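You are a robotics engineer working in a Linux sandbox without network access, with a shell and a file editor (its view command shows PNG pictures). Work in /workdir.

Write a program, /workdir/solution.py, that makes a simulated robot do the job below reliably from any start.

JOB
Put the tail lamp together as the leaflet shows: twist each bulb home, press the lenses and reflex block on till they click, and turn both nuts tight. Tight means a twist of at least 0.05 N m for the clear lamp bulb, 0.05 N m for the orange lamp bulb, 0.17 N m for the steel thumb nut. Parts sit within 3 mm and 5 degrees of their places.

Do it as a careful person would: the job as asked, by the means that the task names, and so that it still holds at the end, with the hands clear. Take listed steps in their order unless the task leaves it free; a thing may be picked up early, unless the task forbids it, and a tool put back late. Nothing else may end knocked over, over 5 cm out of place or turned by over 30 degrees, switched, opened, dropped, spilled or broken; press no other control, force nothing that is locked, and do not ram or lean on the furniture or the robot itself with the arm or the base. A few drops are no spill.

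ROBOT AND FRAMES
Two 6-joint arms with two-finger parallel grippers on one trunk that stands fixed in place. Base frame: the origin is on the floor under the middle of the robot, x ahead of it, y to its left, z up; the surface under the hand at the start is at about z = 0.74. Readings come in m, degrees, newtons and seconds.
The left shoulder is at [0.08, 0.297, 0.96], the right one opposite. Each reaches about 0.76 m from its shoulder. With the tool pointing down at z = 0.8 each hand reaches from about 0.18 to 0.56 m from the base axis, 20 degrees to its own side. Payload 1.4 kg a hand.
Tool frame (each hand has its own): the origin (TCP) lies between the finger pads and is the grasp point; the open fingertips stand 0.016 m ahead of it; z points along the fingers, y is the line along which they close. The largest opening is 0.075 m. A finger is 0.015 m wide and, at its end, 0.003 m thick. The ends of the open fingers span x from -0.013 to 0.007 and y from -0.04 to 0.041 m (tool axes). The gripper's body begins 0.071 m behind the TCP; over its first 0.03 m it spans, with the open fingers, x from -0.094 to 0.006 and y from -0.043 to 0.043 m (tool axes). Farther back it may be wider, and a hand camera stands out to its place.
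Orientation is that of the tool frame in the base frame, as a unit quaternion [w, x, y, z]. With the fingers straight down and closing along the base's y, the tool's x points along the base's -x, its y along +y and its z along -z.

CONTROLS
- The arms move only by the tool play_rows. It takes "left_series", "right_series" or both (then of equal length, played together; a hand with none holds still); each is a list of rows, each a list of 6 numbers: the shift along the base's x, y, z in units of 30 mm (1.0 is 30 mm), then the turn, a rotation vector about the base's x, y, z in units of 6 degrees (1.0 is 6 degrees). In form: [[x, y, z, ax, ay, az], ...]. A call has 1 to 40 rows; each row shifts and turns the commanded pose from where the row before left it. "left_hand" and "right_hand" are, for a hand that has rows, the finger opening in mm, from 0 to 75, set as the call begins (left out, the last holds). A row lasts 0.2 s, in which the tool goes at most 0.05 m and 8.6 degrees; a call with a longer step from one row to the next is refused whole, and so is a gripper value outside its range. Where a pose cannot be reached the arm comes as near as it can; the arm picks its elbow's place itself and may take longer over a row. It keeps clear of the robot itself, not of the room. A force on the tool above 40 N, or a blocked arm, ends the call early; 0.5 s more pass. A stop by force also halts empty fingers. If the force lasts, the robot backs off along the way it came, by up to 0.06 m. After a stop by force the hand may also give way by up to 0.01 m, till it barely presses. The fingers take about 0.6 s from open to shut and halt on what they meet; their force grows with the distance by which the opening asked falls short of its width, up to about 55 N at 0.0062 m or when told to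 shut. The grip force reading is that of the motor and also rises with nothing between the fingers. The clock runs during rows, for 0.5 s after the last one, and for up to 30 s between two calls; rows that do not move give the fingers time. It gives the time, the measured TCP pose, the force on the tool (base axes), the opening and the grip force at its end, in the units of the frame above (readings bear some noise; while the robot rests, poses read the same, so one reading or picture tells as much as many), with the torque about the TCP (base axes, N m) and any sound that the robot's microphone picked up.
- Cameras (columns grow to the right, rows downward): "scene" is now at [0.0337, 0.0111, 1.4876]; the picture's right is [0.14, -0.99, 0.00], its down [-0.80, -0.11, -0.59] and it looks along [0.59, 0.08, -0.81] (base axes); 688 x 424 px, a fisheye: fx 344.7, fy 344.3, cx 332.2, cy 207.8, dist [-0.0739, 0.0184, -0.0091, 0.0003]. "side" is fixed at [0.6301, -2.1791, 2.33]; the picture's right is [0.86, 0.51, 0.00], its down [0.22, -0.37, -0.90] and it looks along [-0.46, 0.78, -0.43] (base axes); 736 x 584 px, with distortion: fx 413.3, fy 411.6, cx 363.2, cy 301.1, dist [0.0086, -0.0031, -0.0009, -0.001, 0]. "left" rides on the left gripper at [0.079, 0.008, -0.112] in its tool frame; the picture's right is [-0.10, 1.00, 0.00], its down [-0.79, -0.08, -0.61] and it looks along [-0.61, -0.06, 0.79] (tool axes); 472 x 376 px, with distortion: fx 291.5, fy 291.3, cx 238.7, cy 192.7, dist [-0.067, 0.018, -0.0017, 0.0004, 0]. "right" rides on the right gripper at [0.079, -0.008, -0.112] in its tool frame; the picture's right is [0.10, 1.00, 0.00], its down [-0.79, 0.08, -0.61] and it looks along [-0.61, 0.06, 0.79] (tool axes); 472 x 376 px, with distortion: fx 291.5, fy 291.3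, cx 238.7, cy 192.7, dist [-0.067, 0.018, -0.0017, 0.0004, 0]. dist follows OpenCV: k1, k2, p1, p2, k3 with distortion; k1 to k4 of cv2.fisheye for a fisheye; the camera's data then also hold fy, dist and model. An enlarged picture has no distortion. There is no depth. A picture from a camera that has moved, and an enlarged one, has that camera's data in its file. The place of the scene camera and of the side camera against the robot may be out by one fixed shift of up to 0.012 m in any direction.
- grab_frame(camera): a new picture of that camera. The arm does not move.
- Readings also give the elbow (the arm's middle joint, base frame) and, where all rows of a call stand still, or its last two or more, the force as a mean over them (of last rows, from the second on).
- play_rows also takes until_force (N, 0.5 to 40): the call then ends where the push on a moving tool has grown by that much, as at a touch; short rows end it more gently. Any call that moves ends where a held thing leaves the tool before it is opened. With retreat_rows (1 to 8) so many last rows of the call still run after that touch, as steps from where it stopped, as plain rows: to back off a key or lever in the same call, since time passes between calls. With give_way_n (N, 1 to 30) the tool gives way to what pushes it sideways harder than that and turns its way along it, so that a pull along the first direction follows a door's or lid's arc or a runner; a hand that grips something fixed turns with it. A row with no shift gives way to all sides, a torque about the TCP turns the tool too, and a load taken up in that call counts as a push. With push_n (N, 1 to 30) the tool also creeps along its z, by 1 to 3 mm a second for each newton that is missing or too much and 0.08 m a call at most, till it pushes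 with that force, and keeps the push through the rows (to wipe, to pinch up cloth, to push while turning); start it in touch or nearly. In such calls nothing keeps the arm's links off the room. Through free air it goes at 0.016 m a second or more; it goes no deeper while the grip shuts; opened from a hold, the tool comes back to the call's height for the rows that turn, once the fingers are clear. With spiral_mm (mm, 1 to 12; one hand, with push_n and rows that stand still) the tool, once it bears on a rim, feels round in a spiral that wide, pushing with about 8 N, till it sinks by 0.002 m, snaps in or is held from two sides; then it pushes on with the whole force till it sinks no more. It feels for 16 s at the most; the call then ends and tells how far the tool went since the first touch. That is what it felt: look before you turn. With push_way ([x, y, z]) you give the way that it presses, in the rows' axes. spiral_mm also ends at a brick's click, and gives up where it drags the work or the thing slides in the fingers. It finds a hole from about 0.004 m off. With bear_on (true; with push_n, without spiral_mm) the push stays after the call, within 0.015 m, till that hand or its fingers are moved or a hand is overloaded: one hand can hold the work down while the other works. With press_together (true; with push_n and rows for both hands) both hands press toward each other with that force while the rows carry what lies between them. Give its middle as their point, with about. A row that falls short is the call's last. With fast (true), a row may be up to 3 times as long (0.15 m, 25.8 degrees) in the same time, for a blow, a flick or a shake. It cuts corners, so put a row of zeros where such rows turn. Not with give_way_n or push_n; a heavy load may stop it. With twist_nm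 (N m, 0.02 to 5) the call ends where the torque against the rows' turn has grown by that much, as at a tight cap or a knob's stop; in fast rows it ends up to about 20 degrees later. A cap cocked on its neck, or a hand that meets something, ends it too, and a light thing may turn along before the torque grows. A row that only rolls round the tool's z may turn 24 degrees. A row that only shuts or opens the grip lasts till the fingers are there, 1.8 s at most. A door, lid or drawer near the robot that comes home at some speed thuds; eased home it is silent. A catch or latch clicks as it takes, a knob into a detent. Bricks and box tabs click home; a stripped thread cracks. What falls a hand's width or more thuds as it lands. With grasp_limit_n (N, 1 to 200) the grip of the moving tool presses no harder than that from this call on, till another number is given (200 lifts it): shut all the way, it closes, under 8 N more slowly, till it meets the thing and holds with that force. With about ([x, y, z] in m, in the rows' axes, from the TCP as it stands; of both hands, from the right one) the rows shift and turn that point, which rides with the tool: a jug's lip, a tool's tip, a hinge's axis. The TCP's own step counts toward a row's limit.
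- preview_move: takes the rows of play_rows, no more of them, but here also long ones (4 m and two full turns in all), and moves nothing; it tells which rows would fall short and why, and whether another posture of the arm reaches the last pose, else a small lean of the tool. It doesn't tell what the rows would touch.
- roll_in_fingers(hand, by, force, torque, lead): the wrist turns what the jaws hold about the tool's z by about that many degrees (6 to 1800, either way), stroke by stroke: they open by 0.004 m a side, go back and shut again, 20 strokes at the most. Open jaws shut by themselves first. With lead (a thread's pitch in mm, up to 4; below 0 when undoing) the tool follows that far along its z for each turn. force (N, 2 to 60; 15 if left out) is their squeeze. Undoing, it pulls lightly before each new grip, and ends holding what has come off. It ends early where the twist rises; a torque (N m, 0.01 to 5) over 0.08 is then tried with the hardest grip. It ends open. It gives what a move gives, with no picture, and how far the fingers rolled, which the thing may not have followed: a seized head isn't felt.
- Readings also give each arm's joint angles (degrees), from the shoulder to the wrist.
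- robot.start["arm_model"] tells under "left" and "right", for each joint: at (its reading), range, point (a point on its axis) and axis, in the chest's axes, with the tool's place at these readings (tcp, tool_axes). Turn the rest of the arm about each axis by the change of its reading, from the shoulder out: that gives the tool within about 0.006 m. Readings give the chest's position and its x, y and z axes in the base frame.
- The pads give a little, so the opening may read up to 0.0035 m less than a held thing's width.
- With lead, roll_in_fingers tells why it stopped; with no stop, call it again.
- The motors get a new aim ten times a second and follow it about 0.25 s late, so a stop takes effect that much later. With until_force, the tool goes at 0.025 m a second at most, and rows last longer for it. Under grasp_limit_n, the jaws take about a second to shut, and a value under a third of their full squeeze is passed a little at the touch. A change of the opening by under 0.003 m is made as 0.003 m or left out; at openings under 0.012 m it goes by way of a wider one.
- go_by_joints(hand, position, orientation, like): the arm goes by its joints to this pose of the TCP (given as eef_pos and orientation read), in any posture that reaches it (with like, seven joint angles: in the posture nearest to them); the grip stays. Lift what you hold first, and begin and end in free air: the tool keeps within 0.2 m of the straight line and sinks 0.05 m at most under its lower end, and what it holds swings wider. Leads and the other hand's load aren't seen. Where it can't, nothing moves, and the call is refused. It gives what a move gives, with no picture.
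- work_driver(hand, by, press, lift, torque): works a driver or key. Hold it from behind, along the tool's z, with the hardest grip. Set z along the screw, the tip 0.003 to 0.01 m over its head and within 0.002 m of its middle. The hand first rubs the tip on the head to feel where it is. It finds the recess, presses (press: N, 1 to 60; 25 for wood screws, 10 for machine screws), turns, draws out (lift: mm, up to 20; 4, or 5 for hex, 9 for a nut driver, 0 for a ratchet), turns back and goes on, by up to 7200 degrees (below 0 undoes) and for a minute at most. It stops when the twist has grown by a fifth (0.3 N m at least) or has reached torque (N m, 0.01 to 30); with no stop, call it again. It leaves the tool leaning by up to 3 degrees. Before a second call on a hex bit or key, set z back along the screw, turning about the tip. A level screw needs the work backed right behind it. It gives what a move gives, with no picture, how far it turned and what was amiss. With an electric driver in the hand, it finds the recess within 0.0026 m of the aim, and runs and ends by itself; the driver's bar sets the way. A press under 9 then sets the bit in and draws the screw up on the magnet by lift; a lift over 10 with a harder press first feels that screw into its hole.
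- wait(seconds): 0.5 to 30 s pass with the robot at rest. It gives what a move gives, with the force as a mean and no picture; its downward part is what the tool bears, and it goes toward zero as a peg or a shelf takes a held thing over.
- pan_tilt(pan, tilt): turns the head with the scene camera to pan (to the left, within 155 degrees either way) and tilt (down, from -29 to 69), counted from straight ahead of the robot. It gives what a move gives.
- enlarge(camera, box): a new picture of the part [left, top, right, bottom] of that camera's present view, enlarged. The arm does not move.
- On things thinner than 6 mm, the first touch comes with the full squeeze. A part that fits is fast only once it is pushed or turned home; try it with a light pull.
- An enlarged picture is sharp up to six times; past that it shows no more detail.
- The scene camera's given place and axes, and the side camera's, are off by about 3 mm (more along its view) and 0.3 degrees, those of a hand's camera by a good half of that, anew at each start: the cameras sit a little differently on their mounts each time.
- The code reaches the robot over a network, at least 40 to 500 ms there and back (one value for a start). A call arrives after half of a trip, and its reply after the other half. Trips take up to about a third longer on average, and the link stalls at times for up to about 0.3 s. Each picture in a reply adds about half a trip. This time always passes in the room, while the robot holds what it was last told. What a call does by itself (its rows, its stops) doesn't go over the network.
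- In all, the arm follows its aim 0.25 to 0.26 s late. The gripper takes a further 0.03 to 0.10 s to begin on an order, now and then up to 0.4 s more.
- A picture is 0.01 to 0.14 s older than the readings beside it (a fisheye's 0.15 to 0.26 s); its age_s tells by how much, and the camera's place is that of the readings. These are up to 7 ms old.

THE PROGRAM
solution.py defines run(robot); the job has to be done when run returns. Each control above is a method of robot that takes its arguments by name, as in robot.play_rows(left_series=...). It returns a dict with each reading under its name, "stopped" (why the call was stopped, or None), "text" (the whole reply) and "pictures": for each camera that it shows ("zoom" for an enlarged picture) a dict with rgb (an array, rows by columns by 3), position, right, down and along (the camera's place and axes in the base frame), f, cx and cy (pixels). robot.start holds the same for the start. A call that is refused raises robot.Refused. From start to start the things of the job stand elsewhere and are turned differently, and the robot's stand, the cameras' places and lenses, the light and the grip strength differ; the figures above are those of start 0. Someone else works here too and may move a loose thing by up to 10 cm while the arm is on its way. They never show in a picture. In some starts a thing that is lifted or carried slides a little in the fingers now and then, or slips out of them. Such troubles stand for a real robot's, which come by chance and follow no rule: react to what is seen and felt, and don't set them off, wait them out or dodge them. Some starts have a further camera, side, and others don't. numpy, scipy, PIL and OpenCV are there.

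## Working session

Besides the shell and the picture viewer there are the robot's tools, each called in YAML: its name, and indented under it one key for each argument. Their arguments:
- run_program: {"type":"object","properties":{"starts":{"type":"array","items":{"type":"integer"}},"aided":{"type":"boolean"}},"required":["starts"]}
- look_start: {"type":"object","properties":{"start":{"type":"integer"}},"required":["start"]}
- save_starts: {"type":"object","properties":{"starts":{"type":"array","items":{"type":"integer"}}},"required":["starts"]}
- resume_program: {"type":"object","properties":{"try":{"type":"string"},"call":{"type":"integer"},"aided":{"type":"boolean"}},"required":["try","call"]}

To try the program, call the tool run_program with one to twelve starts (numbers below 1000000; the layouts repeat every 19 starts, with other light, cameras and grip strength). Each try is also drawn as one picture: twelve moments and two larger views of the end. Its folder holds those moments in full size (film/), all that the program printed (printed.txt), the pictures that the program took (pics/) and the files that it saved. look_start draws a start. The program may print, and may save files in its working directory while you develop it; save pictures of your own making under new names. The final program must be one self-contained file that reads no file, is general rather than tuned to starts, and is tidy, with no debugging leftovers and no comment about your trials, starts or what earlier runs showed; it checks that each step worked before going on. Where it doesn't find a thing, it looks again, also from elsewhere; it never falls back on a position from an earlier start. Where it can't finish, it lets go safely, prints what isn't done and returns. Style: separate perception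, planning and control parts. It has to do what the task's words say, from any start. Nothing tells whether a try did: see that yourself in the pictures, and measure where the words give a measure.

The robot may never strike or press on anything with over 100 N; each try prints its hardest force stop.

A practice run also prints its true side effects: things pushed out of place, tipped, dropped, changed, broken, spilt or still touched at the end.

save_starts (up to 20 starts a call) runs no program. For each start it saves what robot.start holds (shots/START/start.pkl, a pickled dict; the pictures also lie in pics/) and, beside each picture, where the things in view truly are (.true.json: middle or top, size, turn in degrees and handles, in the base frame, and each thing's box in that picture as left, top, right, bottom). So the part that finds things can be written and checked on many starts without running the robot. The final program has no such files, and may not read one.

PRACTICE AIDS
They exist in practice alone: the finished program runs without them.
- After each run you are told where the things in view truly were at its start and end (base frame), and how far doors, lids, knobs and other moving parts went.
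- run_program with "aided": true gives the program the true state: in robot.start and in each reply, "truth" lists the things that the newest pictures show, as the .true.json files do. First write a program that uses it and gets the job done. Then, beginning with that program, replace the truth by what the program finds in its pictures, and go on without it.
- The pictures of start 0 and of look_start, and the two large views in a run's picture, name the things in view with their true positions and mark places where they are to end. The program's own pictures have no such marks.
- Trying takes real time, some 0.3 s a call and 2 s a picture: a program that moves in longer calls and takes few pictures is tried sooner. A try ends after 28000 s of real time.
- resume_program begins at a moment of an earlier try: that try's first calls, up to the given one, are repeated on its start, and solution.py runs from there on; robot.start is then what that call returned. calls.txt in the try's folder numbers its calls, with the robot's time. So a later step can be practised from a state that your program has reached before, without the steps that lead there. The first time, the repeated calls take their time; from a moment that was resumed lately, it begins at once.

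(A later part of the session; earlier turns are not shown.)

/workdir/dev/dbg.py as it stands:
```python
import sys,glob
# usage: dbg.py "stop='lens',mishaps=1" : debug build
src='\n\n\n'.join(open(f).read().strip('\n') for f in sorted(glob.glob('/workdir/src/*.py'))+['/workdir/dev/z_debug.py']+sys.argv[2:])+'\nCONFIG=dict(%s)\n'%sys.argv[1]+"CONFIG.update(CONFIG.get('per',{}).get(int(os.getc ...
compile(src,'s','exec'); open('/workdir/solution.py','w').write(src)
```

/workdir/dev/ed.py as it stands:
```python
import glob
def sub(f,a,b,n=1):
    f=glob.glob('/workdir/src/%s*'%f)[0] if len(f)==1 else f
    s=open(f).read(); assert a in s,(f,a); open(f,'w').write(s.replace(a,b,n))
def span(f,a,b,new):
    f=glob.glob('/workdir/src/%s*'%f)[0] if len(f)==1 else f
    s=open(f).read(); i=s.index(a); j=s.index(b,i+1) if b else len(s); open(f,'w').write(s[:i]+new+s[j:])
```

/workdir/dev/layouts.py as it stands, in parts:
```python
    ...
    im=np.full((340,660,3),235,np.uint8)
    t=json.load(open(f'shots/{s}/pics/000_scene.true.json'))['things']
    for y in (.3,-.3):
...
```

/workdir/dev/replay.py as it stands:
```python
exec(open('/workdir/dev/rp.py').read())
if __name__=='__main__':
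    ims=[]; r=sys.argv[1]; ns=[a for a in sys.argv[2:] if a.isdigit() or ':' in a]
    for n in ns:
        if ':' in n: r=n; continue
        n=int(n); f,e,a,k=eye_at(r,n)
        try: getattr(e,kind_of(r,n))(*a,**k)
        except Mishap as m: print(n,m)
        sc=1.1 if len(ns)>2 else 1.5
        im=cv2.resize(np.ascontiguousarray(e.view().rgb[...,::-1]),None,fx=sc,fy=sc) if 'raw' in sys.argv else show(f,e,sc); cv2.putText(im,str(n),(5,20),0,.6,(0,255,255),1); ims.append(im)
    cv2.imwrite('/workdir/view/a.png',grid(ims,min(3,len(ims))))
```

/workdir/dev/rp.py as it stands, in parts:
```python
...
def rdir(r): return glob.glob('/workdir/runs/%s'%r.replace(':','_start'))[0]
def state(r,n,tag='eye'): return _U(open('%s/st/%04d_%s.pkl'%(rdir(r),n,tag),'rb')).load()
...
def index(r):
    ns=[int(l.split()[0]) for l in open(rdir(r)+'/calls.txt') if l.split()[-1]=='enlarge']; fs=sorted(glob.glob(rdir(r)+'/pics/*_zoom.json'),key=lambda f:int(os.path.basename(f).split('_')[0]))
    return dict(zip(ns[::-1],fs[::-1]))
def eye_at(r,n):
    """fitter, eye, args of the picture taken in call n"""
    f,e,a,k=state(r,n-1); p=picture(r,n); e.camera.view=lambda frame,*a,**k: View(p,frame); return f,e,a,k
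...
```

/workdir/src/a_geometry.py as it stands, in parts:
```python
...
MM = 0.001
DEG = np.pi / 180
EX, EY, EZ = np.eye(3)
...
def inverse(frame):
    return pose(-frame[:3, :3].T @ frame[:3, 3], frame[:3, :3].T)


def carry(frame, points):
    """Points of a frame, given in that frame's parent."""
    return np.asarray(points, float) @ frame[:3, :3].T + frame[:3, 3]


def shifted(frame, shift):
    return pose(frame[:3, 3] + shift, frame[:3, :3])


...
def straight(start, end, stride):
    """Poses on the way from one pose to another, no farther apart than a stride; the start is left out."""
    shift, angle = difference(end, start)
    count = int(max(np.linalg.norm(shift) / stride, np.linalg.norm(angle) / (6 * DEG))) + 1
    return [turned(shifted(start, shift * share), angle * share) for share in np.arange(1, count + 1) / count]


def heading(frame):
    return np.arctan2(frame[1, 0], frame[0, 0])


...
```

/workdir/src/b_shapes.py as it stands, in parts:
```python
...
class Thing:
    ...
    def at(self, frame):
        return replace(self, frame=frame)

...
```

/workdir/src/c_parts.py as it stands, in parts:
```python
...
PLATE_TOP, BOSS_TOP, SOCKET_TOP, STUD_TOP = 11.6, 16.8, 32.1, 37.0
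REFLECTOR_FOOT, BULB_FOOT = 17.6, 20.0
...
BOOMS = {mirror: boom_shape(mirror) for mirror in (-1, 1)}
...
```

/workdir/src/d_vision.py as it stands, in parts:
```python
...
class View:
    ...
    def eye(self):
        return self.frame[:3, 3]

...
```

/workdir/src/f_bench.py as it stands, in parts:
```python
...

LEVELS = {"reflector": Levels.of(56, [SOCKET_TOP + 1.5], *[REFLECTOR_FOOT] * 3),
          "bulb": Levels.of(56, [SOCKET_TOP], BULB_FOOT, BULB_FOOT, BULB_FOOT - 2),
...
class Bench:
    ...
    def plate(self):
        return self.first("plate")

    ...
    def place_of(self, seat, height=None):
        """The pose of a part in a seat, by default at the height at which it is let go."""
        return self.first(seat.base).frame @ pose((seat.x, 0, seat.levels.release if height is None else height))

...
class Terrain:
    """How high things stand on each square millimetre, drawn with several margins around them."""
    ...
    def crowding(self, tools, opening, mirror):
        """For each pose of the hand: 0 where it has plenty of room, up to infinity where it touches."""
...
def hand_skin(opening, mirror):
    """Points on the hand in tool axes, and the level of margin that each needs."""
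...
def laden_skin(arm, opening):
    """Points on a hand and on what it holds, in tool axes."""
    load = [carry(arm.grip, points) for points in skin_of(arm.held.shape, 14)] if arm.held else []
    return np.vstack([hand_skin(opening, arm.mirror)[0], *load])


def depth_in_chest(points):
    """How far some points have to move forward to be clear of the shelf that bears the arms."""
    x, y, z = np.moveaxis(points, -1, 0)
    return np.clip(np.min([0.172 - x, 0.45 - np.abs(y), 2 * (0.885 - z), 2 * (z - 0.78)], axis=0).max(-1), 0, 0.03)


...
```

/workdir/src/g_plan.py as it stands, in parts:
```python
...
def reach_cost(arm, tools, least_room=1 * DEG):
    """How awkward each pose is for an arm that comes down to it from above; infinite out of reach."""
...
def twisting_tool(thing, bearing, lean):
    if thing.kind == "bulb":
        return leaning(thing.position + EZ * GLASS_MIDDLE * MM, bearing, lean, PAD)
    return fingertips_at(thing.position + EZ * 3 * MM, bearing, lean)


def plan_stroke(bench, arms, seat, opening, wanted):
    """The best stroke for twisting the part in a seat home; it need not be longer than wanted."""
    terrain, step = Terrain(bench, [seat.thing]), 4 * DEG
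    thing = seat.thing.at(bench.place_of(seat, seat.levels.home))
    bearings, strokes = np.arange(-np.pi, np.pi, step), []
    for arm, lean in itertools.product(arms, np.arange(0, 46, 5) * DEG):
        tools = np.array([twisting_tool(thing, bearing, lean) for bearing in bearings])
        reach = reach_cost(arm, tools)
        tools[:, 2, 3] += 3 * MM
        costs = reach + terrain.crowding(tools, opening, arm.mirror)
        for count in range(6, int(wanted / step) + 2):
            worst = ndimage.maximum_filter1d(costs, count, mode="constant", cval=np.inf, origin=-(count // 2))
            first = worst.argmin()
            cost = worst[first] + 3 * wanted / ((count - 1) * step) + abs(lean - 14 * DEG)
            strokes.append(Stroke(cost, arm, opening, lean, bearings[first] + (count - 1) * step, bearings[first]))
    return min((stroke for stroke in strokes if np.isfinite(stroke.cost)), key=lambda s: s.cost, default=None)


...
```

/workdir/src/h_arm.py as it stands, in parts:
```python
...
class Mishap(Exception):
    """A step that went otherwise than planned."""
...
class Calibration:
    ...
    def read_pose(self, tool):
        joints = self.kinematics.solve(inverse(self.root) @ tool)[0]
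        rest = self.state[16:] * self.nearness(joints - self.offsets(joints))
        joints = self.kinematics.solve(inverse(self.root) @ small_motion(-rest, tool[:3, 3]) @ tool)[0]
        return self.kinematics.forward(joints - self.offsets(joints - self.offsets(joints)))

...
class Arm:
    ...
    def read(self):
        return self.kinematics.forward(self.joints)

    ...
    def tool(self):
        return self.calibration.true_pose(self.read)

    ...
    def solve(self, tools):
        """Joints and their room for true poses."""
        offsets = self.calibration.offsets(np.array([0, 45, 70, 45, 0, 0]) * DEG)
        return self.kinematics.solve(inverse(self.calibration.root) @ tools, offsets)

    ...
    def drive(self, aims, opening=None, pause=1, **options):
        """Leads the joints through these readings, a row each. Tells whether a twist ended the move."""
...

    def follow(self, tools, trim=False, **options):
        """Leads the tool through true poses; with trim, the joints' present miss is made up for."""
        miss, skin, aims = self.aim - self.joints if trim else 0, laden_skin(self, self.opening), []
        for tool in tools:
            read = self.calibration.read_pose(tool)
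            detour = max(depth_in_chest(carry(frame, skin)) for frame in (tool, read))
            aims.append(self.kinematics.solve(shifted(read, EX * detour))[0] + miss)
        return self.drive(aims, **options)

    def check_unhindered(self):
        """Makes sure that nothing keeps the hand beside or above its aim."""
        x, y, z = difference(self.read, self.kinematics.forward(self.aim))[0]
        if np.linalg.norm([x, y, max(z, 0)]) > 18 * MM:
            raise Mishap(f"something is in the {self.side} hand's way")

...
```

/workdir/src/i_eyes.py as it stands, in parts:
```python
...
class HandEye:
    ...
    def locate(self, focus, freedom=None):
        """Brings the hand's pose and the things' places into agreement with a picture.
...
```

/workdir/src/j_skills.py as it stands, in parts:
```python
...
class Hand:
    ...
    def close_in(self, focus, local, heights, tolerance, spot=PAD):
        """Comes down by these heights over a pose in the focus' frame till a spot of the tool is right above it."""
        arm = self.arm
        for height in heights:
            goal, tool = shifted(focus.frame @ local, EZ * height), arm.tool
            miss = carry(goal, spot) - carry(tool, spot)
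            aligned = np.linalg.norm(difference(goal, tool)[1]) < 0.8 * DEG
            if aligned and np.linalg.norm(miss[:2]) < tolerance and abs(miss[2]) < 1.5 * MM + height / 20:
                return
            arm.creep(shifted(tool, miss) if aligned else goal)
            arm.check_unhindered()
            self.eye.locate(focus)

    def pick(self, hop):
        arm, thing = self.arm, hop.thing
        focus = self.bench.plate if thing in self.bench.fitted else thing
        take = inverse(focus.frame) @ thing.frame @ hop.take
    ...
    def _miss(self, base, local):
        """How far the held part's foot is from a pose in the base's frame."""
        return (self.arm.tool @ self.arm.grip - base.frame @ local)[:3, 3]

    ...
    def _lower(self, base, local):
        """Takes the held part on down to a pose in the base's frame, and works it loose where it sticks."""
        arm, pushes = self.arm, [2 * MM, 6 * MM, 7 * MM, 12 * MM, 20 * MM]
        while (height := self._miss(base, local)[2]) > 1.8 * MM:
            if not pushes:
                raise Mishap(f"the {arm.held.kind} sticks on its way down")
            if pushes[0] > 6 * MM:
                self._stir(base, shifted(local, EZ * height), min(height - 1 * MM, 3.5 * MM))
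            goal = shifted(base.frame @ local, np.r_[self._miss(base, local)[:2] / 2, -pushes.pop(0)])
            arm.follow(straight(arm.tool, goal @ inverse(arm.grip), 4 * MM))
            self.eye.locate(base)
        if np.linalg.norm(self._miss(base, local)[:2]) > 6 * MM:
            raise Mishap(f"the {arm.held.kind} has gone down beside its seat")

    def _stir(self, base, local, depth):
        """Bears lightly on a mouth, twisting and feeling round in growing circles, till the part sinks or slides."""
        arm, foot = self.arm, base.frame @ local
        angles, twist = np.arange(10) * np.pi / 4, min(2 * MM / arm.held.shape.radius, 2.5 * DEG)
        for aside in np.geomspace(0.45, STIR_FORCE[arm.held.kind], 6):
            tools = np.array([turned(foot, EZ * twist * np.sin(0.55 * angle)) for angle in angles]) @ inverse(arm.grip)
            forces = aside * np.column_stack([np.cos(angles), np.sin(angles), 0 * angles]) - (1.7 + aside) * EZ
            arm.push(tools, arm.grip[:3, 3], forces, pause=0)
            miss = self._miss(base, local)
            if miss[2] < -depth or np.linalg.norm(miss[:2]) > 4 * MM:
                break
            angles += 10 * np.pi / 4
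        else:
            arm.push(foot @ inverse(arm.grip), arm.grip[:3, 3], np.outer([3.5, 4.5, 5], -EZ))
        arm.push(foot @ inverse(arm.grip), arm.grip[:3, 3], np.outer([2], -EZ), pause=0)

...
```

```bash
cd /workdir && W=200 dev/lg 045:162 150 235 'PICK|INSERT|MOUTH|inspect|close_in|STIR|MISHAP|locate|!!' | tail -45
```

```text
150 locate l plate x1 sup 0.91/0.94 n309 [0.4 -0.1 -0.9] [-0. 0.2 0.1] slide [-0. -0. 0. 0.] 
150 close_in -> [0.1 0.1 3.6] [-0. 0.1 -0.3]
152 locate l plate x1 sup 0.89/0.91 n310 [0.1 -0.4 0.6] [0. 0. -0.1] slide [0.1 0. 0. 0.] 
153 inspect reflector x1 sup 0.89 [-0.1 -0. 0.1] [0.1 -0.1 0.] op 48.2 T[-111.1 -1.1 39.] tilt 0 est[-111.2 0.1 39.5] 
155 locate l plate x1 sup 0.88/0.90 n359 [0.2 -0.1 0.1] [0.1 0.1 -0.] slide [-0. -0.1 0. -0.] 
159 locate l reflector x1 sup 0.86/0.71 n150 [0.8 0.8 -0.4] [0. -0.1 0.2] slide [0.5 -0. -1.8 0.] T[-111.1 -1.1 29.] tilt 0 est[-111.1 0.3 27.1] 
170 PICK left grey reflector [322. 376.2 751.3] lean 0 > 0 TURN reflector cost 4.6 q [17. 26.2 126.9 27.2 0.2 -2.7]
172 locate l reflector x1 sup 0.84/0.80 n183 [-0.6 1.6 0.5] [-0.2 -0.1 0.2] slide [0.3 -0.3 0. -0.] 
174 locate l reflector x1 sup 0.81/0.77 n206 [0.2 -0.5 -0.2] [-0.1 -0.1 -0.1] slide [-0.1 -0. 0. 0.] 
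174 close_in -> [-0.1 -1.2 26.9] [-0.5 0.3 0.1]
176 locate l reflector x1 sup 0.84/0.84 n231 [-0.2 -1.4 -0.1] [0.1 -0. -0.2] slide [-0.2 -0.2 0. 0.] 
178 locate l reflector x1 sup 0.85/0.86 n233 [-0.1 0.1 -0.3] [-0. -0.1 -0.] slide [-0. -0. 0. -0.] 
178 close_in -> [0.9 0.2 -1.1] [-0.4 0.3 -0.]
181 inspect reflector x1 sup 0.97 [0.1 0. -0.7] [-0. -0.2 0.] op 48.2 T[-247.6 164.3 37.] tilt 0 est[-248.1 162.4 37.2] 
181 INSERT left TURN reflector
183 locate l plate x1 sup 0.87/0.83 n392 [-0.3 0.4 0.] [0.3 0.3 0.1] slide [0. -0.5 0. 0.1] 
184 inspect reflector x1 sup 0.94 [0.1 0. -0.1] [-0. 0.1 0.] op 48.2 T[-46.7 0.2 67.] tilt 0 est[-47. 0.7 67.4] 
184 close_in -> [1.1 0.6 56.1] [0.1 -0. 0.2]
184 _PASS_MOUTH left
186 locate l plate x1 sup 0.85/0.81 n461 [0.5 -0.2 -0.1] [-0. 0.1 0.1] slide [-0.2 -0.1 0. 0.] 
188 locate l plate x1 sup 0.85/0.79 n466 [-0.2 -0.2 -0.2] [0.1 0.1 -0.] slide [0.1 -0.1 0. 0.] 
188 close_in -> [-0.9 -0. 2.8] [0.1 0. -0.2]
190 locate l plate x1 sup 0.87/0.81 n446 [0.2 -0.3 1.2] [0. -0. 0.] slide [-0. -0.1 0. -0.1] 
191 inspect reflector x1 sup 0.92 [-0.1 0. 0.1] [0. 0. 0.] op 48.2 T[-47.4 -0.5 43.] tilt 0 est[-47.4 0. 44.2] 
191 _STIR left
194 locate l plate x1 sup 0.84/0.79 n464 [0. -1. -0.8] [-0. 0.1 -0.1] slide [0. 0. 0. 0.] 
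195 inspect reflector x1 sup 0.90 [0.1 0. -0.1] [-0. 0.1 0.] op 48.2 T[-48.2 -1.1 40.] tilt 0 est[-48.4 -0.3 40.9] 
197 locate l plate x1 sup 0.84/0.78 n519 [0. 1.1 0.9] [0.1 -0. 0.1] slide [0.1 -0. 0. -0.1] 
199 locate l plate x1 sup 0.84/0.78 n521 [0. -0. 0.6] [0.1 -0. -0.1] slide [0. -0. 0. 0.1] 
199 _STIR left
209 locate l plate x1 sup 0.84/0.80 n515 [-0.1 0.2 -0.2] [-0.1 0.2 0.1] slide [-0. -0. 0. -0.] 
209 _STIR left
219 locate l plate x1 sup 0.85/0.79 n518 [0.1 -0.1 0.3] [-0. -0. -0.] slide [0. -0. 0. -0.] 
219 _STIR left
229 locate l plate x1 sup 0.84/0.78 n519 [0.1 0.8 0.9] [0. -0. 0.1] slide [-0.1 0.1 0. -0.1] 
229 MISHAP the reflector sticks on its way down
```

View /workdir/runs/045_start162/film/04_348s.png

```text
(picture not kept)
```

```bash
cd /workdir && W=200 dev/lg 045:162 191 240 'push|MISHAP|PUT|inspect' | head -40; W=200 dev/lg 045:162 240 470 'PICK|INSERT|MOUTH|inspect|STIR|MISHAP|!!' | cut -c1-150; python dev/replay.py 045:162 199 229
```

```text
191 inspect reflector x1 sup 0.92 [-0.1 0. 0.1] [0. 0. 0.] op 48.2 T[-47.4 -0.5 43.] tilt 0 est[-47.4 0. 44.2] 
192 push [0.3 0.3 -2.1] [-1.4 0.9 -3.6] [-1.6, 0.7, 0.7]
193 push [-0. -0. -2.] [-0.4 0.8 -3.2] [3.6, -4.5, -1.5]
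195 inspect reflector x1 sup 0.90 [0.1 0. -0.1] [-0. 0.1 0.] op 48.2 T[-48.2 -1.1 40.] tilt 0 est[-48.4 -0.3 40.9] 
200 push [0.3 0.3 -2.1] [-0.6 1. 0.5] [0.2, -1.1, 4.0]
201 push [-0.4 0.4 -2.3] [-0.5 0.3 0.4] [4.4, -1.5, 3.0]
202 push [-0.6 -0.6 -2.5] [-0.4 -1.5 0.8] [-0.6, 1.0, -0.4]
203 push [0.8 -0.8 -2.8] [0.4 0.4 0.5] [-6.0, 1.2, 3.0]
204 push [1. 1. -3.2] [-0.1 2.6 0.5] [0.8, -2.9, 4.5]
205 push [-1.4 1.4 -3.7] [-3.2 1.1 0.3] [1.7, -0.3, 1.5]
206 push [-0. -0. -5.] [-1.2 -0.2 0.1] [-0.8, -0.3, 5.8]
207 push [-0. -0. -2.] [-0.8 0.1 0.6] [-4.7, 2.6, 3.1]
210 push [0.3 0.3 -2.1] [-0.7 0.8 0.2] [1.3, -2.4, 2.3]
211 push [-0.4 0.4 -2.3] [-1.7 0.8 0.4] [1.4, -0.2, 2.4]
212 push [-0.6 -0.6 -2.5] [0.1 -0.3 0.8] [4.2, -4.1, 1.1]
213 push [0.8 -0.8 -2.8] [0.2 0.5 0.5] [-3.0, 1.2, 1.1]
214 push [1. 1. -3.2] [-0.6 3.1 -0.] [-0.1, -1.6, 4.4]
215 push [-1.4 1.4 -3.7] [-3.2 1.1 0.7] [5.0, -2.2, 3.6]
216 push [-0. -0. -5.] [-1. 0.3 -0.] [0.6, -0.1, 6.6]
217 push [-0. -0. -2.] [-1.3 0.7 1.1] [0.2, 0.9, 1.0]
220 push [0.3 0.3 -2.1] [-1. 0.6 0.3] [-3.1, 0.6, 5.8]
221 push [-0.4 0.4 -2.3] [-1.3 0. 0.8] [1.9, -1.5, 4.7]
222 push [-0.6 -0.6 -2.5] [-1.3 -0.6 1.1] [-1.9, 1.2, 1.7]
223 push [0.8 -0.8 -2.8] [-0.1 0.1 0.7] [-2.3, 0.1, 2.7]
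224 push [1. 1. -3.2] [-0.4 2.8 0.4] [1.7, -2.9, 4.6]
225 push [-1.4 1.4 -3.7] [-3.4 0.4 0.3] [-1.1, 0.5, 6.0]
226 push [-0. -0. -5.] [-1. -0.1 0.4] [1.5, -1.1, 6.6]
227 push [-0. -0. -2.] [-1.4 0.1 1.3] [-1.7, 1.8, -0.2]
229 MISHAP the reflector sticks on its way down
231 PUT_DOWN left
248 PICK left grey reflector [398.8 219.5 751.3] lean 0 > 0 TURN reflector cost 4.6 q [-13.8 38.8 105. 36.8 -0. -3.8]
261 inspect reflector x1 sup 0.94 [-0.3 -0. -0.5] [0.6 0.4 0.] op 47.9 T[-84.2 100.6 35.] tilt 0 est[-85.2 100.3 35.3] 
261 INSERT left TURN reflector
264 inspect reflector x1 sup 0.93 [0.1 0. -0.2] [-0. 0. -0.] op 47.9 T[-46. 0.9 65.] tilt 1 est[-48. 1.6 66.5] 
264 _PASS_MOUTH left
273 inspect reflector x1 sup 0.93 [-0.1 -0. 0.2] [0.1 -0.1 -0.] op 47.9 T[-46.7 -1.2 44.] tilt 1 est[-47.6 0. 44.] 
273 _STIR left
278 inspect reflector x1 sup 0.93 [0. 0. -0.1] [0.2 -0.6 0.] op 47.9 T[-47.4 -0.5 39.] tilt 0 est[-48.7 0.2 39.3] 
295 PICK left grey reflector [355.3 -36.1 751.3] lean 5 > 5 BACK reflector cost 4.7 q [-50.8 54.4 74.8 46.5 -1. 7.9]
309 inspect reflector x1 sup 0.96 [0. 0.1 -0.6] [-0.1 -0.2 0.] op 48.8 T[57.5 -117.3 34.] tilt 0 est[56.8 -116.2 35.5] 
309 INSERT left BACK reflector
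312 inspect reflector x1 sup 0.93 [0.1 0. -0.1] [-0.1 0. 0.] op 48.8 T[15.5 -0.5 64.] tilt 1 est[15.1 0.3 64.5] 
312 _PASS_MOUTH left
319 inspect reflector x1 sup 0.92 [-0. -0. 0.] [0.1 0. -0.] op 48.8 T[16.3 0.1 41.] tilt 1 est[15.7 0.1 41.8] 
336 PICK left grey reflector [186.4 155.4 751.3] lean -20 > -20 TAIL reflector cost 11.5 q [-35.2 29.3 132.7 35.5 -11.2 -32.3]
347 MISHAP the reflector does not show where it should be
358 PICK left grey reflector [186.8 155.2 751.3] lean -20 > -20 TAIL reflector cost 13.4 q [-34.8 29.1 133. 35.2 -11.5 -33.3]
374 inspect reflector x1 sup 0.92 [0.6 0.2 -1.7] [0.1 0.1 0.1] op 48.2 T[-186.7 -79.8 36.] tilt 0 est[-185.4 -80.5 36.8] 
374 INSERT left TAIL reflector
378 inspect reflector x1 sup 0.91 [0.1 -0. -0.1] [-0.1 0.1 -0.] op 48.2 T[77.1 -2. 65.] tilt 1 est[77.9 -1.2 67.3] 
378 _PASS_MOUTH left
385 inspect reflector x1 sup 0.84 [0.2 -0. -0.2] [0.1 0.4 0.1] op 48.2 T[79.9 -0.7 39.] tilt 0 est[80.4 0.6 40.9] 
389 _STIR left
399 _STIR left
409 _STIR left
419 MISHAP the reflector sticks on its way down
438 PICK left grey reflector [400.5 219.2 751.3] lean 10 > 10 TAIL reflector cost 4.8 q [-14.2 31.6 116.8 22.3 0.8 -4.2]
447 inspect reflector x1 sup 0.90 [0.8 0.1 -1.9] [0.3 0.4 -0.1] op 48.8 T[-83.5 101.3 35.] tilt 0 est[-86.4 101.6 36.7] 
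447 INSERT left TAIL reflector
450 inspect reflector x1 sup 0.92 [0. -0. 0.] [-0. 0. 0.] op 48.8 T[81.5 3.5 66.] tilt 0 est[81.2 3.9 67.1] 
452 _PASS_MOUTH left
459 inspect reflector x1 sup 0.92 [0. 0. -0.1] [0. 0.1 0.] op 48.8 T[80.7 0. 43.] tilt 0 est[80.1 0. 43.5] 
459 _STIR left
463 inspect reflector x1 sup 0.90 [0.1 0. -0.1] [-0.1 0.1 0.] op 48.8 T[79.9 -0.7 37.] tilt 1 est[79. -0.3 38.3] 
```

View /workdir/view/a.png

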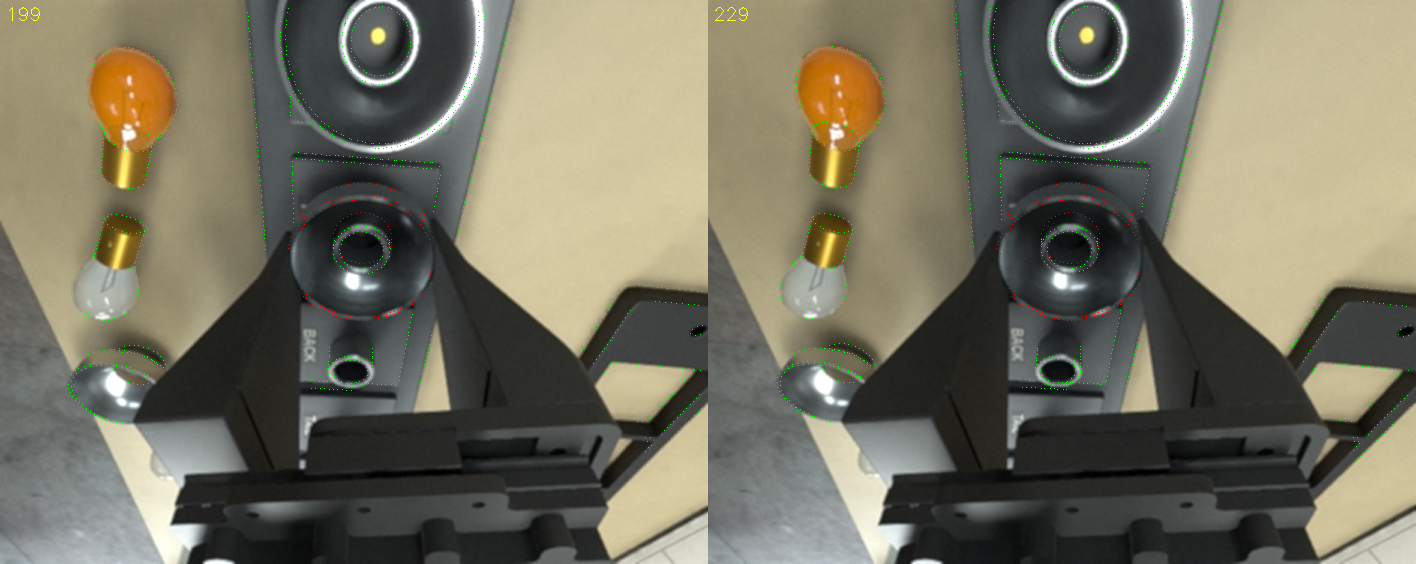

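```bash
cd /workdir && ls runs/045_start162/pics | sed -n 100,108p; python - <<'E'
exec(open('dev/rp.py').read())
ix=index('045:162')
for n in (191,195,197,199,229,385,387,389,419):
    if n in ix:
        f=ix[n]; t=f.replace('.json','.true.json')
        print(n,os.path.basename(f),os.path.exists(t))
E
python dev/replay.py 045:162 191 195 197 385 387 419
```

```text
091_zoom.png
093_zoom.json
093_zoom.png
1000_zoom.json
1000_zoom.png
1001_zoom.json
1001_zoom.png
1003_zoom.json
1003_zoom.png
191 219_zoom.json False
195 223_zoom.json False
197 225_zoom.json False
199 227_zoom.json False
229 261_zoom.json False
385 425_zoom.json False
387 427_zoom.json False
389 429_zoom.json False
419 461_zoom.json False
```

View /workdir/view/a.png

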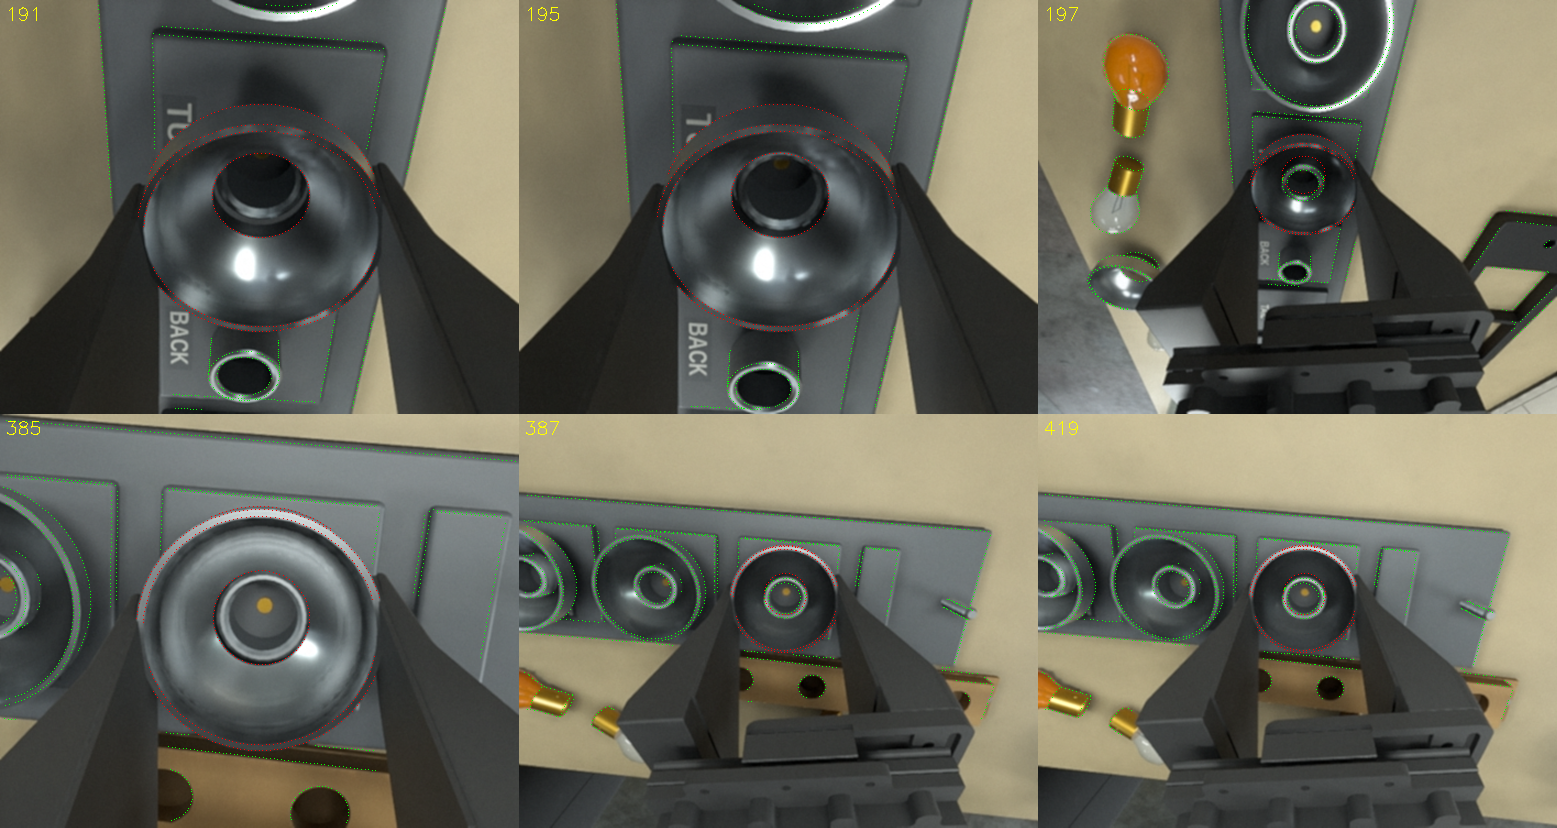

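```bash
cd /workdir && python - <<'E'
exec(open('dev/rp.py').read())
r='045:162'
for n in (155,197,199,209,219,229,387,389,399,419):
    f,e,a,k=eye_at(r,n); e.locate(*a,**k); A=e.arm
    print(n,carry(inverse(f.bench.plate.frame),(A.tool@A.grip)[:3,3])*1e3, A.grip[:3,3]*1e3)
E
grep -c . runs/045_start162/log.txt
```

```text
155 [-111.7   -0.3   18.6] [-1.1  0.1 25.7]
197 [-49.    0.3  19.5] [ 0.2  0.1 23.3]
199 [-49.    0.3  19.5] [ 0.2  0.1 23.3]
209 [-48.2   0.3  19.5] [ 0.2  0.1 23.3]
219 [-48.8   0.2  19.5] [ 0.2  0.1 23.3]
229 [-48.8   0.3  19.4] [ 0.2  0.1 23.3]
387 [80.2  0.8 20.4] [-5.   0.1 23.4]
389 [80.5  1.2 20.4] [-5.   0.1 23.4]
399 [80.8  1.  20.2] [-5.   0.1 23.4]
419 [80.4  1.  20.2] [-5.   0.1 23.4]
866
```

```bash
cd /workdir && python - <<'E'
exec(open('dev/ed.py').read())
span('j','''        arm, pushes = self.arm, [2 * MM''','''    def _stir(''','''        arm = self.arm
        for push, enough in np.array([(2, 1.8), (6, 1.8), (7, 1.8), (12, 4), (20, 4)]) * MM:
            if (height := self._miss(base, local)[2]) < enough:
                break
            if push > 6 * MM:
                self._stir(base, shifted(local, EZ * height), min(height - 1 * MM, 3.5 * MM))
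            goal = shifted(base.frame @ local, np.r_[self._miss(base, local)[:2] / 2, -push])
            arm.follow(straight(arm.tool, goal @ inverse(arm.grip), 4 * MM))
            self.eye.locate(base)
        *aside, height = self._miss(base, local)
        if height > 4 * MM or np.linalg.norm(aside) > 6 * MM:
            raise Mishap(f"the {arm.held.kind} does not go down into its seat")

''')
sub('f','''[SOCKET_TOP + 1.5], *[REFLECTOR_FOOT] * 3)''','''[SOCKET_TOP + 1.5], REFLECTOR_FOOT + 0.8, REFLECTOR_FOOT, REFLECTOR_FOOT)''')
E
W=160 dev/lg 045:162 1290 1420 'PICK|INSERT|TWIST|stroke|MISHAP|!!|close_in' | head -50; W=160 dev/lg 045:162 0 140 'PICK|MISHAP'
```

```text
1292 close_in -> [2.2 -0.2 1.8] [-0. -0.2 -0.1]
1295 stroke (False, 60) lag 0.0 op 20.1 [-0.04, -0.04, 0.05]
1302 close_in -> [2.4 0.6 2.5] [-0. 0. -0.1]
1305 stroke (False, 60) lag -0.0 op 20.8 [0.09, 0.0, 0.09]
1312 close_in -> [4.3 0.4 3.5] [-0.1 -0.4 -0.2]
1315 stroke (False, 60) lag -0.1 op 19.8 [0.13, 0.17, 0.03]
1320 close_in -> [0.2 0.3 -0.5] [-0. 0.4 0.]
1323 stroke (False, 60) lag 0.0 op 20.1 [-0.07, -0.1, 0.0]
1330 close_in -> [2.9 0.9 2.7] [-0.1 -0.2 -0.1]
1333 stroke (False, 60) lag 0.2 op 20.8 [0.11, 0.09, 0.1]
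1340 close_in -> [2.8 0.3 3.] [-0.1 -0.1 -0.]
1343 stroke (False, 60) lag 0.1 op 19.5 [0.01, 0.03, 0.01]
1350 close_in -> [3.5 0.2 3.] [0. -0.3 -0.4]
1353 stroke (False, 60) lag -0.3 op 20.5 [-0.01, 0.0, -0.03]
1360 close_in -> [2.5 -0. 2.4] [0. -0. -0.5]
1363 stroke (False, 60) lag -0.2 op 20.8 [0.02, -0.03, 0.0]
1370 close_in -> [5.4 0.3 2.3] [-0. -0. -0.3]
1373 stroke (False, 60) lag -0.5 op 19.5 [-0.07, -0.15, 0.03]
1380 close_in -> [6.2 0. 0.8] [-0.4 0.7 -0.6]
1383 stroke (False, 60) lag -0.3 op 19.8 [-0.05, -0.07, 0.0]
1389 close_in -> [9.5 -1.6 -0.7] [-0.8 1. -0.2]
1389 MISHAP something is in the left hand's way
39 PICK left grey reflector [353.9 166.2 751.3] lean 0 > 0 [320. 380.] cost 3.0 q [-25.7 35.5 111. 33.6 0. 4.]
65 PICK left grey reflector [297.6 256.3 751.3] lean 0 > 0 [320. 460.] cost 3.0 q [-11.1 22.3 133.4 24.3 0.1 -1.]
93 PICK right grey plate [584.5 -13.1 758.5] lean 35 > 35 [429. 142.5] cost 4.3 q [27.4 58.8 68. 18.2 1.3 -1.7]
105 MISHAP something is in the right hand's way
108 MISHAP something is in the right hand's way
111 MISHAP something is in the right hand's way
114 MISHAP something is in the right hand's way
134 PICK left grey reflector [322.2 457.5 751.3] lean 0 > 0 STOP reflector cost 4.6 q [31.4 31.9 116.4 31.6 0.1 1.7]
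```

```bash
cd /workdir && W=160 dev/lg 045:162 1100 1500 'PICK|INSERT|TWIST|MISHAP|!!|END'; ls runs/045_start162/st/*state* | tail -4; python - <<'E'
exec(open('dev/rp.py').read())
r='045:162'
ns=sorted(int(os.path.basename(x)[:4]) for x in glob.glob(rdir(r)+'/st/*state*'))
f=state(r,ns[-1],'state'); b=f.bench; seat=[s for s in b.seats if s.kind=='nut' and s.thing and not s.fast][0]
print(seat.name,b.place_of(seat)[:3,3], heading(b.plate.frame)/DEG)
terrain=Terrain(b,[seat.thing]); thing=seat.thing.at(b.place_of(seat,seat.levels.home))
bs=np.arange(-180,180,8)
for arm in f.arms:
  for lean in range(0,46,5):
    tools=np.array([twisting_tool(thing,x*DEG,lean*DEG) for x in bs]); reach=reach_cost(arm,tools); t2=tools.copy(); t2[:,2,3]+=3*MM
    cr=terrain.crowding(t2,.03,arm.mirror); skin=hand_skin(.03,arm.mirror)[0]
    det=[max(depth_in_chest(carry(fr,skin)) for fr in (t,arm.calibration.read_pose(t))) for t in tools]
    print(arm.side[0],'%2d'%lean,''.join(' ' if not np.isfinite(a) else '#' if not np.isfinite(c) else 'D' if d>0 else str(min(9,int(a+c))) for a,c,d in zip(reach,cr,det)))
E
```

```text
1109 !! snap []
1114 PICK left grey rim [622.3 90.5 745.8] lean 0 > 0 [600. 20.] cost 12.2 q [-8.1 57.1 71.5 51.7 -0.1 -52.8]
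1136 PICK right grey rim [599.1 20.6 745.8] lean 40 > 40 lamp rim cost 8.6 q [14.4 69.4 55.8 17.4 10. -11.7]
1147 INSERT right lamp rim
1168 PICK left grey nut [436.4 267.4 748.] lean -10 > -10 left nut cost 5.1 q [-2.1 52.7 82.3 54.7 -3. -16.9]
1182 INSERT left left nut
1198 TWIST left left nut lean 40 -48..-108
1389 MISHAP something is in the left hand's way
1389 END undone ['left nut', 'right nut'] real 2249 cpu 179
runs/045_start162/st/1111_state.pkl
runs/045_start162/st/1133_state.pkl
runs/045_start162/st/1165_state.pkl
runs/045_start162/st/1198_state.pkl
left nut [0.3 0.2 0.8] -48.16569304194395
l  0      #############################21         
l  5      ##############################4         
l 10       #############################          
l 15       #############################          
l 20        ###########################           
l 25        ########211################           
l 30         ######211D###############            
l 35         #3#333100###############             
l 40          43331111#     #########             
l 45           2211113       #######              
r  0                                              
r  5                                              
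r 10                                              
r 15                                              
r 20                                              
r 25                            #########         
r 30                          #############       
r 35                         ###############      
r 40                        #################     
r 45                        #################     
```

```bash
cd /workdir && python - <<'E'
exec(open('dev/rp.py').read())
r='045:162'
ns=sorted(int(os.path.basename(x)[:4]) for x in glob.glob(rdir(r)+'/st/*eye*'))
for n in [n for n in ns if n>1198][::5]:
    f,e,a,k=state(r,n); b=f.bench; seat=[s for s in b.seats if s.kind=='nut' and s.thing and not s.fast][0]; arm=e.arm
    thing=seat.thing
    bs=np.arange(-108,-47,6); skin=hand_skin(.03,arm.mirror)[0]
    tools=np.array([twisting_tool(thing,x*DEG,40*DEG) for x in bs])
    print(n,thing.position*1e3,'%.1f'%(heading(b.plate.frame)/DEG),np.array([depth_in_chest(carry(t,skin)) for t in tools])*1e3,np.array([depth_in_chest(carry(arm.calibration.read_pose(t),skin)) for t in tools])*1e3)
t=tools[-1]
for fr in (t,arm.calibration.read_pose(t)):
    p=carry(fr,BOOMS[1].corners); print(p[8:]*1e3)
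E
```

```text
1199 [290.7 222.3 771. ] -48.2 [0. 0. 0. 0. 0. 0. 0. 0. 0. 0. 0.] [0. 0. 0. 0. 0. 0. 0. 0. 0. 0. 0.]
1213 [290.4 222.1 770.8] -48.3 [0. 0. 0. 0. 0. 0. 0. 0. 0. 0. 0.] [0. 0. 0. 0. 0. 0. 0. 0. 0. 0. 0.]
1243 [289.9 221.6 770. ] -48.1 [0. 0. 0. 0. 0. 0. 0. 0. 0. 0. 0.] [0.  0.  0.  0.  0.  0.  0.  0.  0.  0.  0.9]
1265 [289.5 221.3 769.5] -48.0 [0. 0. 0. 0. 0. 0. 0. 0. 0. 0. 0.] [0.  0.  0.  0.  0.  0.  0.  0.  0.  0.  1.7]
1287 [289.7 221.5 769. ] -48.1 [0. 0. 0. 0. 0. 0. 0. 0. 0. 0. 0.] [0.  0.  0.  0.  0.  0.  0.  0.  0.  0.  1.5]
1301 [289.7 221.6 768.8] -48.1 [0. 0. 0. 0. 0. 0. 0. 0. 0. 0. 0.] [0.  0.  0.  0.  0.  0.  0.  0.  0.  0.  1.4]
1319 [289.4 221.3 768.5] -47.9 [0. 0. 0. 0. 0. 0. 0. 0. 0. 0. 0.] [0.  0.  0.  0.  0.  0.  0.  0.  0.  0.  1.9]
1337 [289.3 221.1 768.2] -48.0 [0. 0. 0. 0. 0. 0. 0. 0. 0. 0. 0.] [0. 0. 0. 0. 0. 0. 0. 0. 0. 0. 2.]
1355 [289.1 221.  767.8] -47.9 [0. 0. 0. 0. 0. 0. 0. 0. 0. 0. 0.] [0.  0.  0.  0.  0.  0.  0.  0.  0.  0.  2.1]
1369 [287.5 220.3 767.7] -47.6 [0. 0. 0. 0. 0. 0. 0. 0. 0. 0. 0.] [0.  0.  0.  0.  0.  0.  0.  0.  0.  0.  5.5]
1387 [284.2 220.9 767.3] -47.1 [0.  0.  0.  0.  0.  0.  0.  0.  0.  0.  0.9] [ 0.   0.   0.   0.   0.   0.   0.   0.   0.   1.2 14.8]
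[[174.6 336.8 838.6]
 [190.3 319.3 833.4]
 [192.4 352.8 838.6]
 [208.1 335.4 833.4]
 [171.1 340.6 815.2]
 [186.8 323.2 810. ]
 [188.9 356.7 815.2]
 [204.6 339.3 810. ]]
[[159.9 336.  839.8]
 [175.6 318.3 835.5]
 [177.9 351.9 840. ]
 [193.5 334.2 835.7]
 [157.2 339.4 816.2]
 [172.8 321.7 811.9]
 [175.2 355.3 816.4]
 [190.8 337.6 812.1]]
```

```bash
cd /workdir && python - <<'E'
exec(open('dev/ed.py').read())
span('h','''    def follow(self''','''    def check_unhindered''','''    def detour(self, tool, opening):
        """How far a true pose has to be moved forward to clear the robot's chest, by its readings too."""
        skin = laden_skin(self, opening)
        return max(depth_in_chest(carry(frame, skin)) for frame in (tool, self.calibration.read_pose(tool)))

    def follow(self, tools, trim=False, **options):
        """Leads the tool through true poses; with trim, the joints' present miss is made up for."""
        miss = self.aim - self.joints if trim else 0
        reads = [shifted(self.calibration.read_pose(tool), EX * self.detour(tool, self.opening)) for tool in tools]
        return self.drive([self.kinematics.solve(read)[0] + miss for read in reads], **options)

''')
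sub('g','''        costs = reach + terrain.crowding(tools, opening, arm.mirror)
        for count''','''        costs = reach + terrain.crowding(tools, opening, arm.mirror)
        for index in np.flatnonzero(np.isfinite(costs)):        # a detour would drag the lamp along
            costs[index] += arm.detour(shifted(tools[index], -EX * 10 * MM), opening) / MM
        for count''')
E
W=160 dev/lg 045:162 735 790 'PICK|INSERT|MISHAP|!!|locate|inspect' | head -30; python dev/replay.py 045:162 756; python - <<'E'
exec(open('/workdir/dev/rp.py').read())
import time
f=state('045:162',1198,'state'); b=f.bench; seat=[s for s in b.seats if s.kind=='nut' and s.thing and not s.fast][0]
t=time.time(); s=plan_stroke(b,f.arms,seat,.03,200*DEG); print(s.cost,s.lean/DEG,s.start/DEG,s.end/DEG,time.time()-t)
E
```

```text
736 !! snap []
741 PICK right orange lens [636. -233.8 768.9] lean 40 > 40 TURN lens cost 8.5 q [11.4 51.2 78.3 18.1 -23.1 31.8]
743 locate r lens x1 sup 0.98/0.96 n113 [-1.9 0.1 0.9] [0.3 0.3 0.] slide [0.3 0. 0. 0.2] 
745 locate r lens x1 sup 0.96/0.92 n135 [-0. -1. 0.2] [0.1 -0.1 -0.1] slide [0.2 -0.2 0. 0.2] 
747 locate r lens x1 sup 0.98/0.95 n141 [-0.2 2.6 -1.1] [0.1 0.1 0.2] slide [0.1 -0.2 0. -0.4] 
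749 locate r lens x1 sup 0.98/0.98 n163 [0.5 -0.7 0.9] [0.1 0. 0.1] slide [-0.2 -0.1 0. -0.1] 
751 locate r lens x1 sup 0.98/0.97 n164 [0.3 -0.8 0.3] [0. -0.1 0.] slide [0.1 -0.1 0. -0.1] 
754 inspect lens x1 sup 0.92 [-1.1 0.2 -0.8] [0. -0.2 0.] op 57.4 T[403.2 -46.8 48.] tilt 1 est[405.1 -45. 50.5] 
754 INSERT right TURN lens
756 locate r plate x5 sup 0.34/0.43 n85 [0. 0. 0.] [0. 0. 0.] slide [-0.5 0.9 0. -0.1] FAIL
756 MISHAP the plate does not show where it should be
767 PICK left orange lens [318.2 60.9 768.9] lean 15 > 15 TURN lens cost 4.8 q [-44.6 24.8 119.3 21.4 -0.4 0.5]
769 locate l lens x1 sup 0.88/0.83 n132 [-0.4 -0.4 -0.1] [0. 0.1 -0.1] slide [-0.1 0. 0. 0.8] 
771 locate l lens x1 sup 0.87/0.79 n142 [0.4 0.3 -0.1] [0. -0.1 0.1] slide [0.1 0. 0. 0.3] 
773 locate l lens x1 sup 0.89/0.76 n145 [-0.2 -0.3 -0.3] [-0.1 0.1 -0.1] slide [0. -0.1 0. 0.2] 
775 locate l lens x1 sup 0.88/0.79 n161 [0.4 0.6 0.1] [0.1 0. 0.2] slide [0. 0.1 0. -0.1] 
778 inspect lens x1 sup 0.92 [-0.8 0.2 1.] [0. -0.2 -0.] op 57.4 T[-30.9 -85.2 54.] tilt 0 est[-29.8 -85.3 53.6] 
778 INSERT left TURN lens
780 locate l plate x1 sup 0.90/0.82 n220 [-0.2 -1.2 -0.1] [0. -0.1 -0.2] slide [-0.1 0.3 0. 0.2] 
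781 inspect lens x1 sup 0.92 [0.1 0. -0.1] [-0.1 0.8 0.2] op 57.4 T[-48.8 -1.8 108.] tilt 1 est[-48.4 -2. 107.4] 
783 locate l plate x1 sup 0.90/0.85 n223 [-0.3 0.5 -0.4] [-0. -0.1 0.1] slide [-0. 0.1 0. -0.] 
785 locate l plate x1 sup 0.90/0.84 n245 [-0.2 0.6 0.1] [0. -0. -0.1] slide [0.1 0.3 0. 0.1] 
787 locate l plate x1 sup 0.90/0.84 n248 [-0.1 0.4 0.] [-0. 0. -0.1] slide [-0.1 0.1 0. 0.] 
789 locate l plate x1 sup 0.89/0.83 n264 [0.1 0.1 -0.1] [-0. -0. -0.] slide [0.1 -0.1 0. -0.] 
790 inspect lens x1 sup 0.90 [0.2 0.1 -0.2] [-0.1 0.2 0.2] op 57.4 T[-48.2 0.3 65.] tilt 1 est[-48.3 0.3 64.6] 
756 the plate does not show where it should be
15.518521113606004 40.0 -51.99999999999989 -107.9999999999999 0.3513827323913574
```

View /workdir/view/a.png

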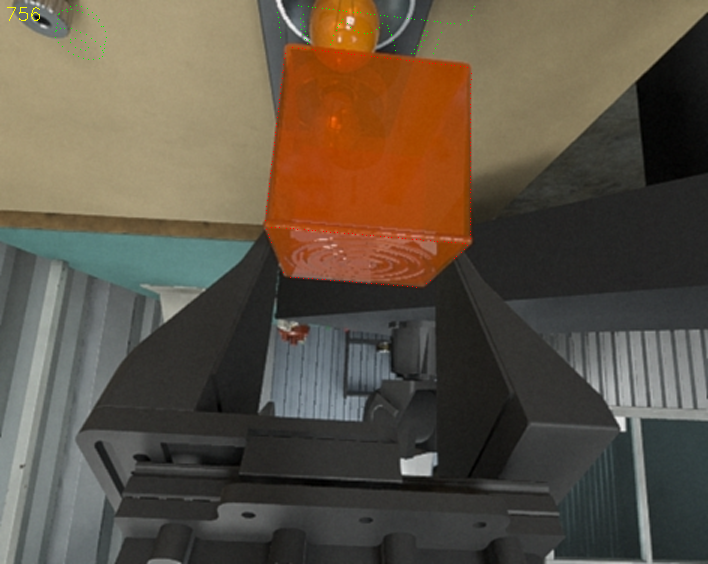

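```bash
cd /workdir && python dev/dbg.py "mishaps=14,real=14000" && python -c "
import ast;ast.parse(open('solution.py').read())" && df -h . | tail -1
```

```text
/dev/vda        252G  7.1G   75G   9% /
```

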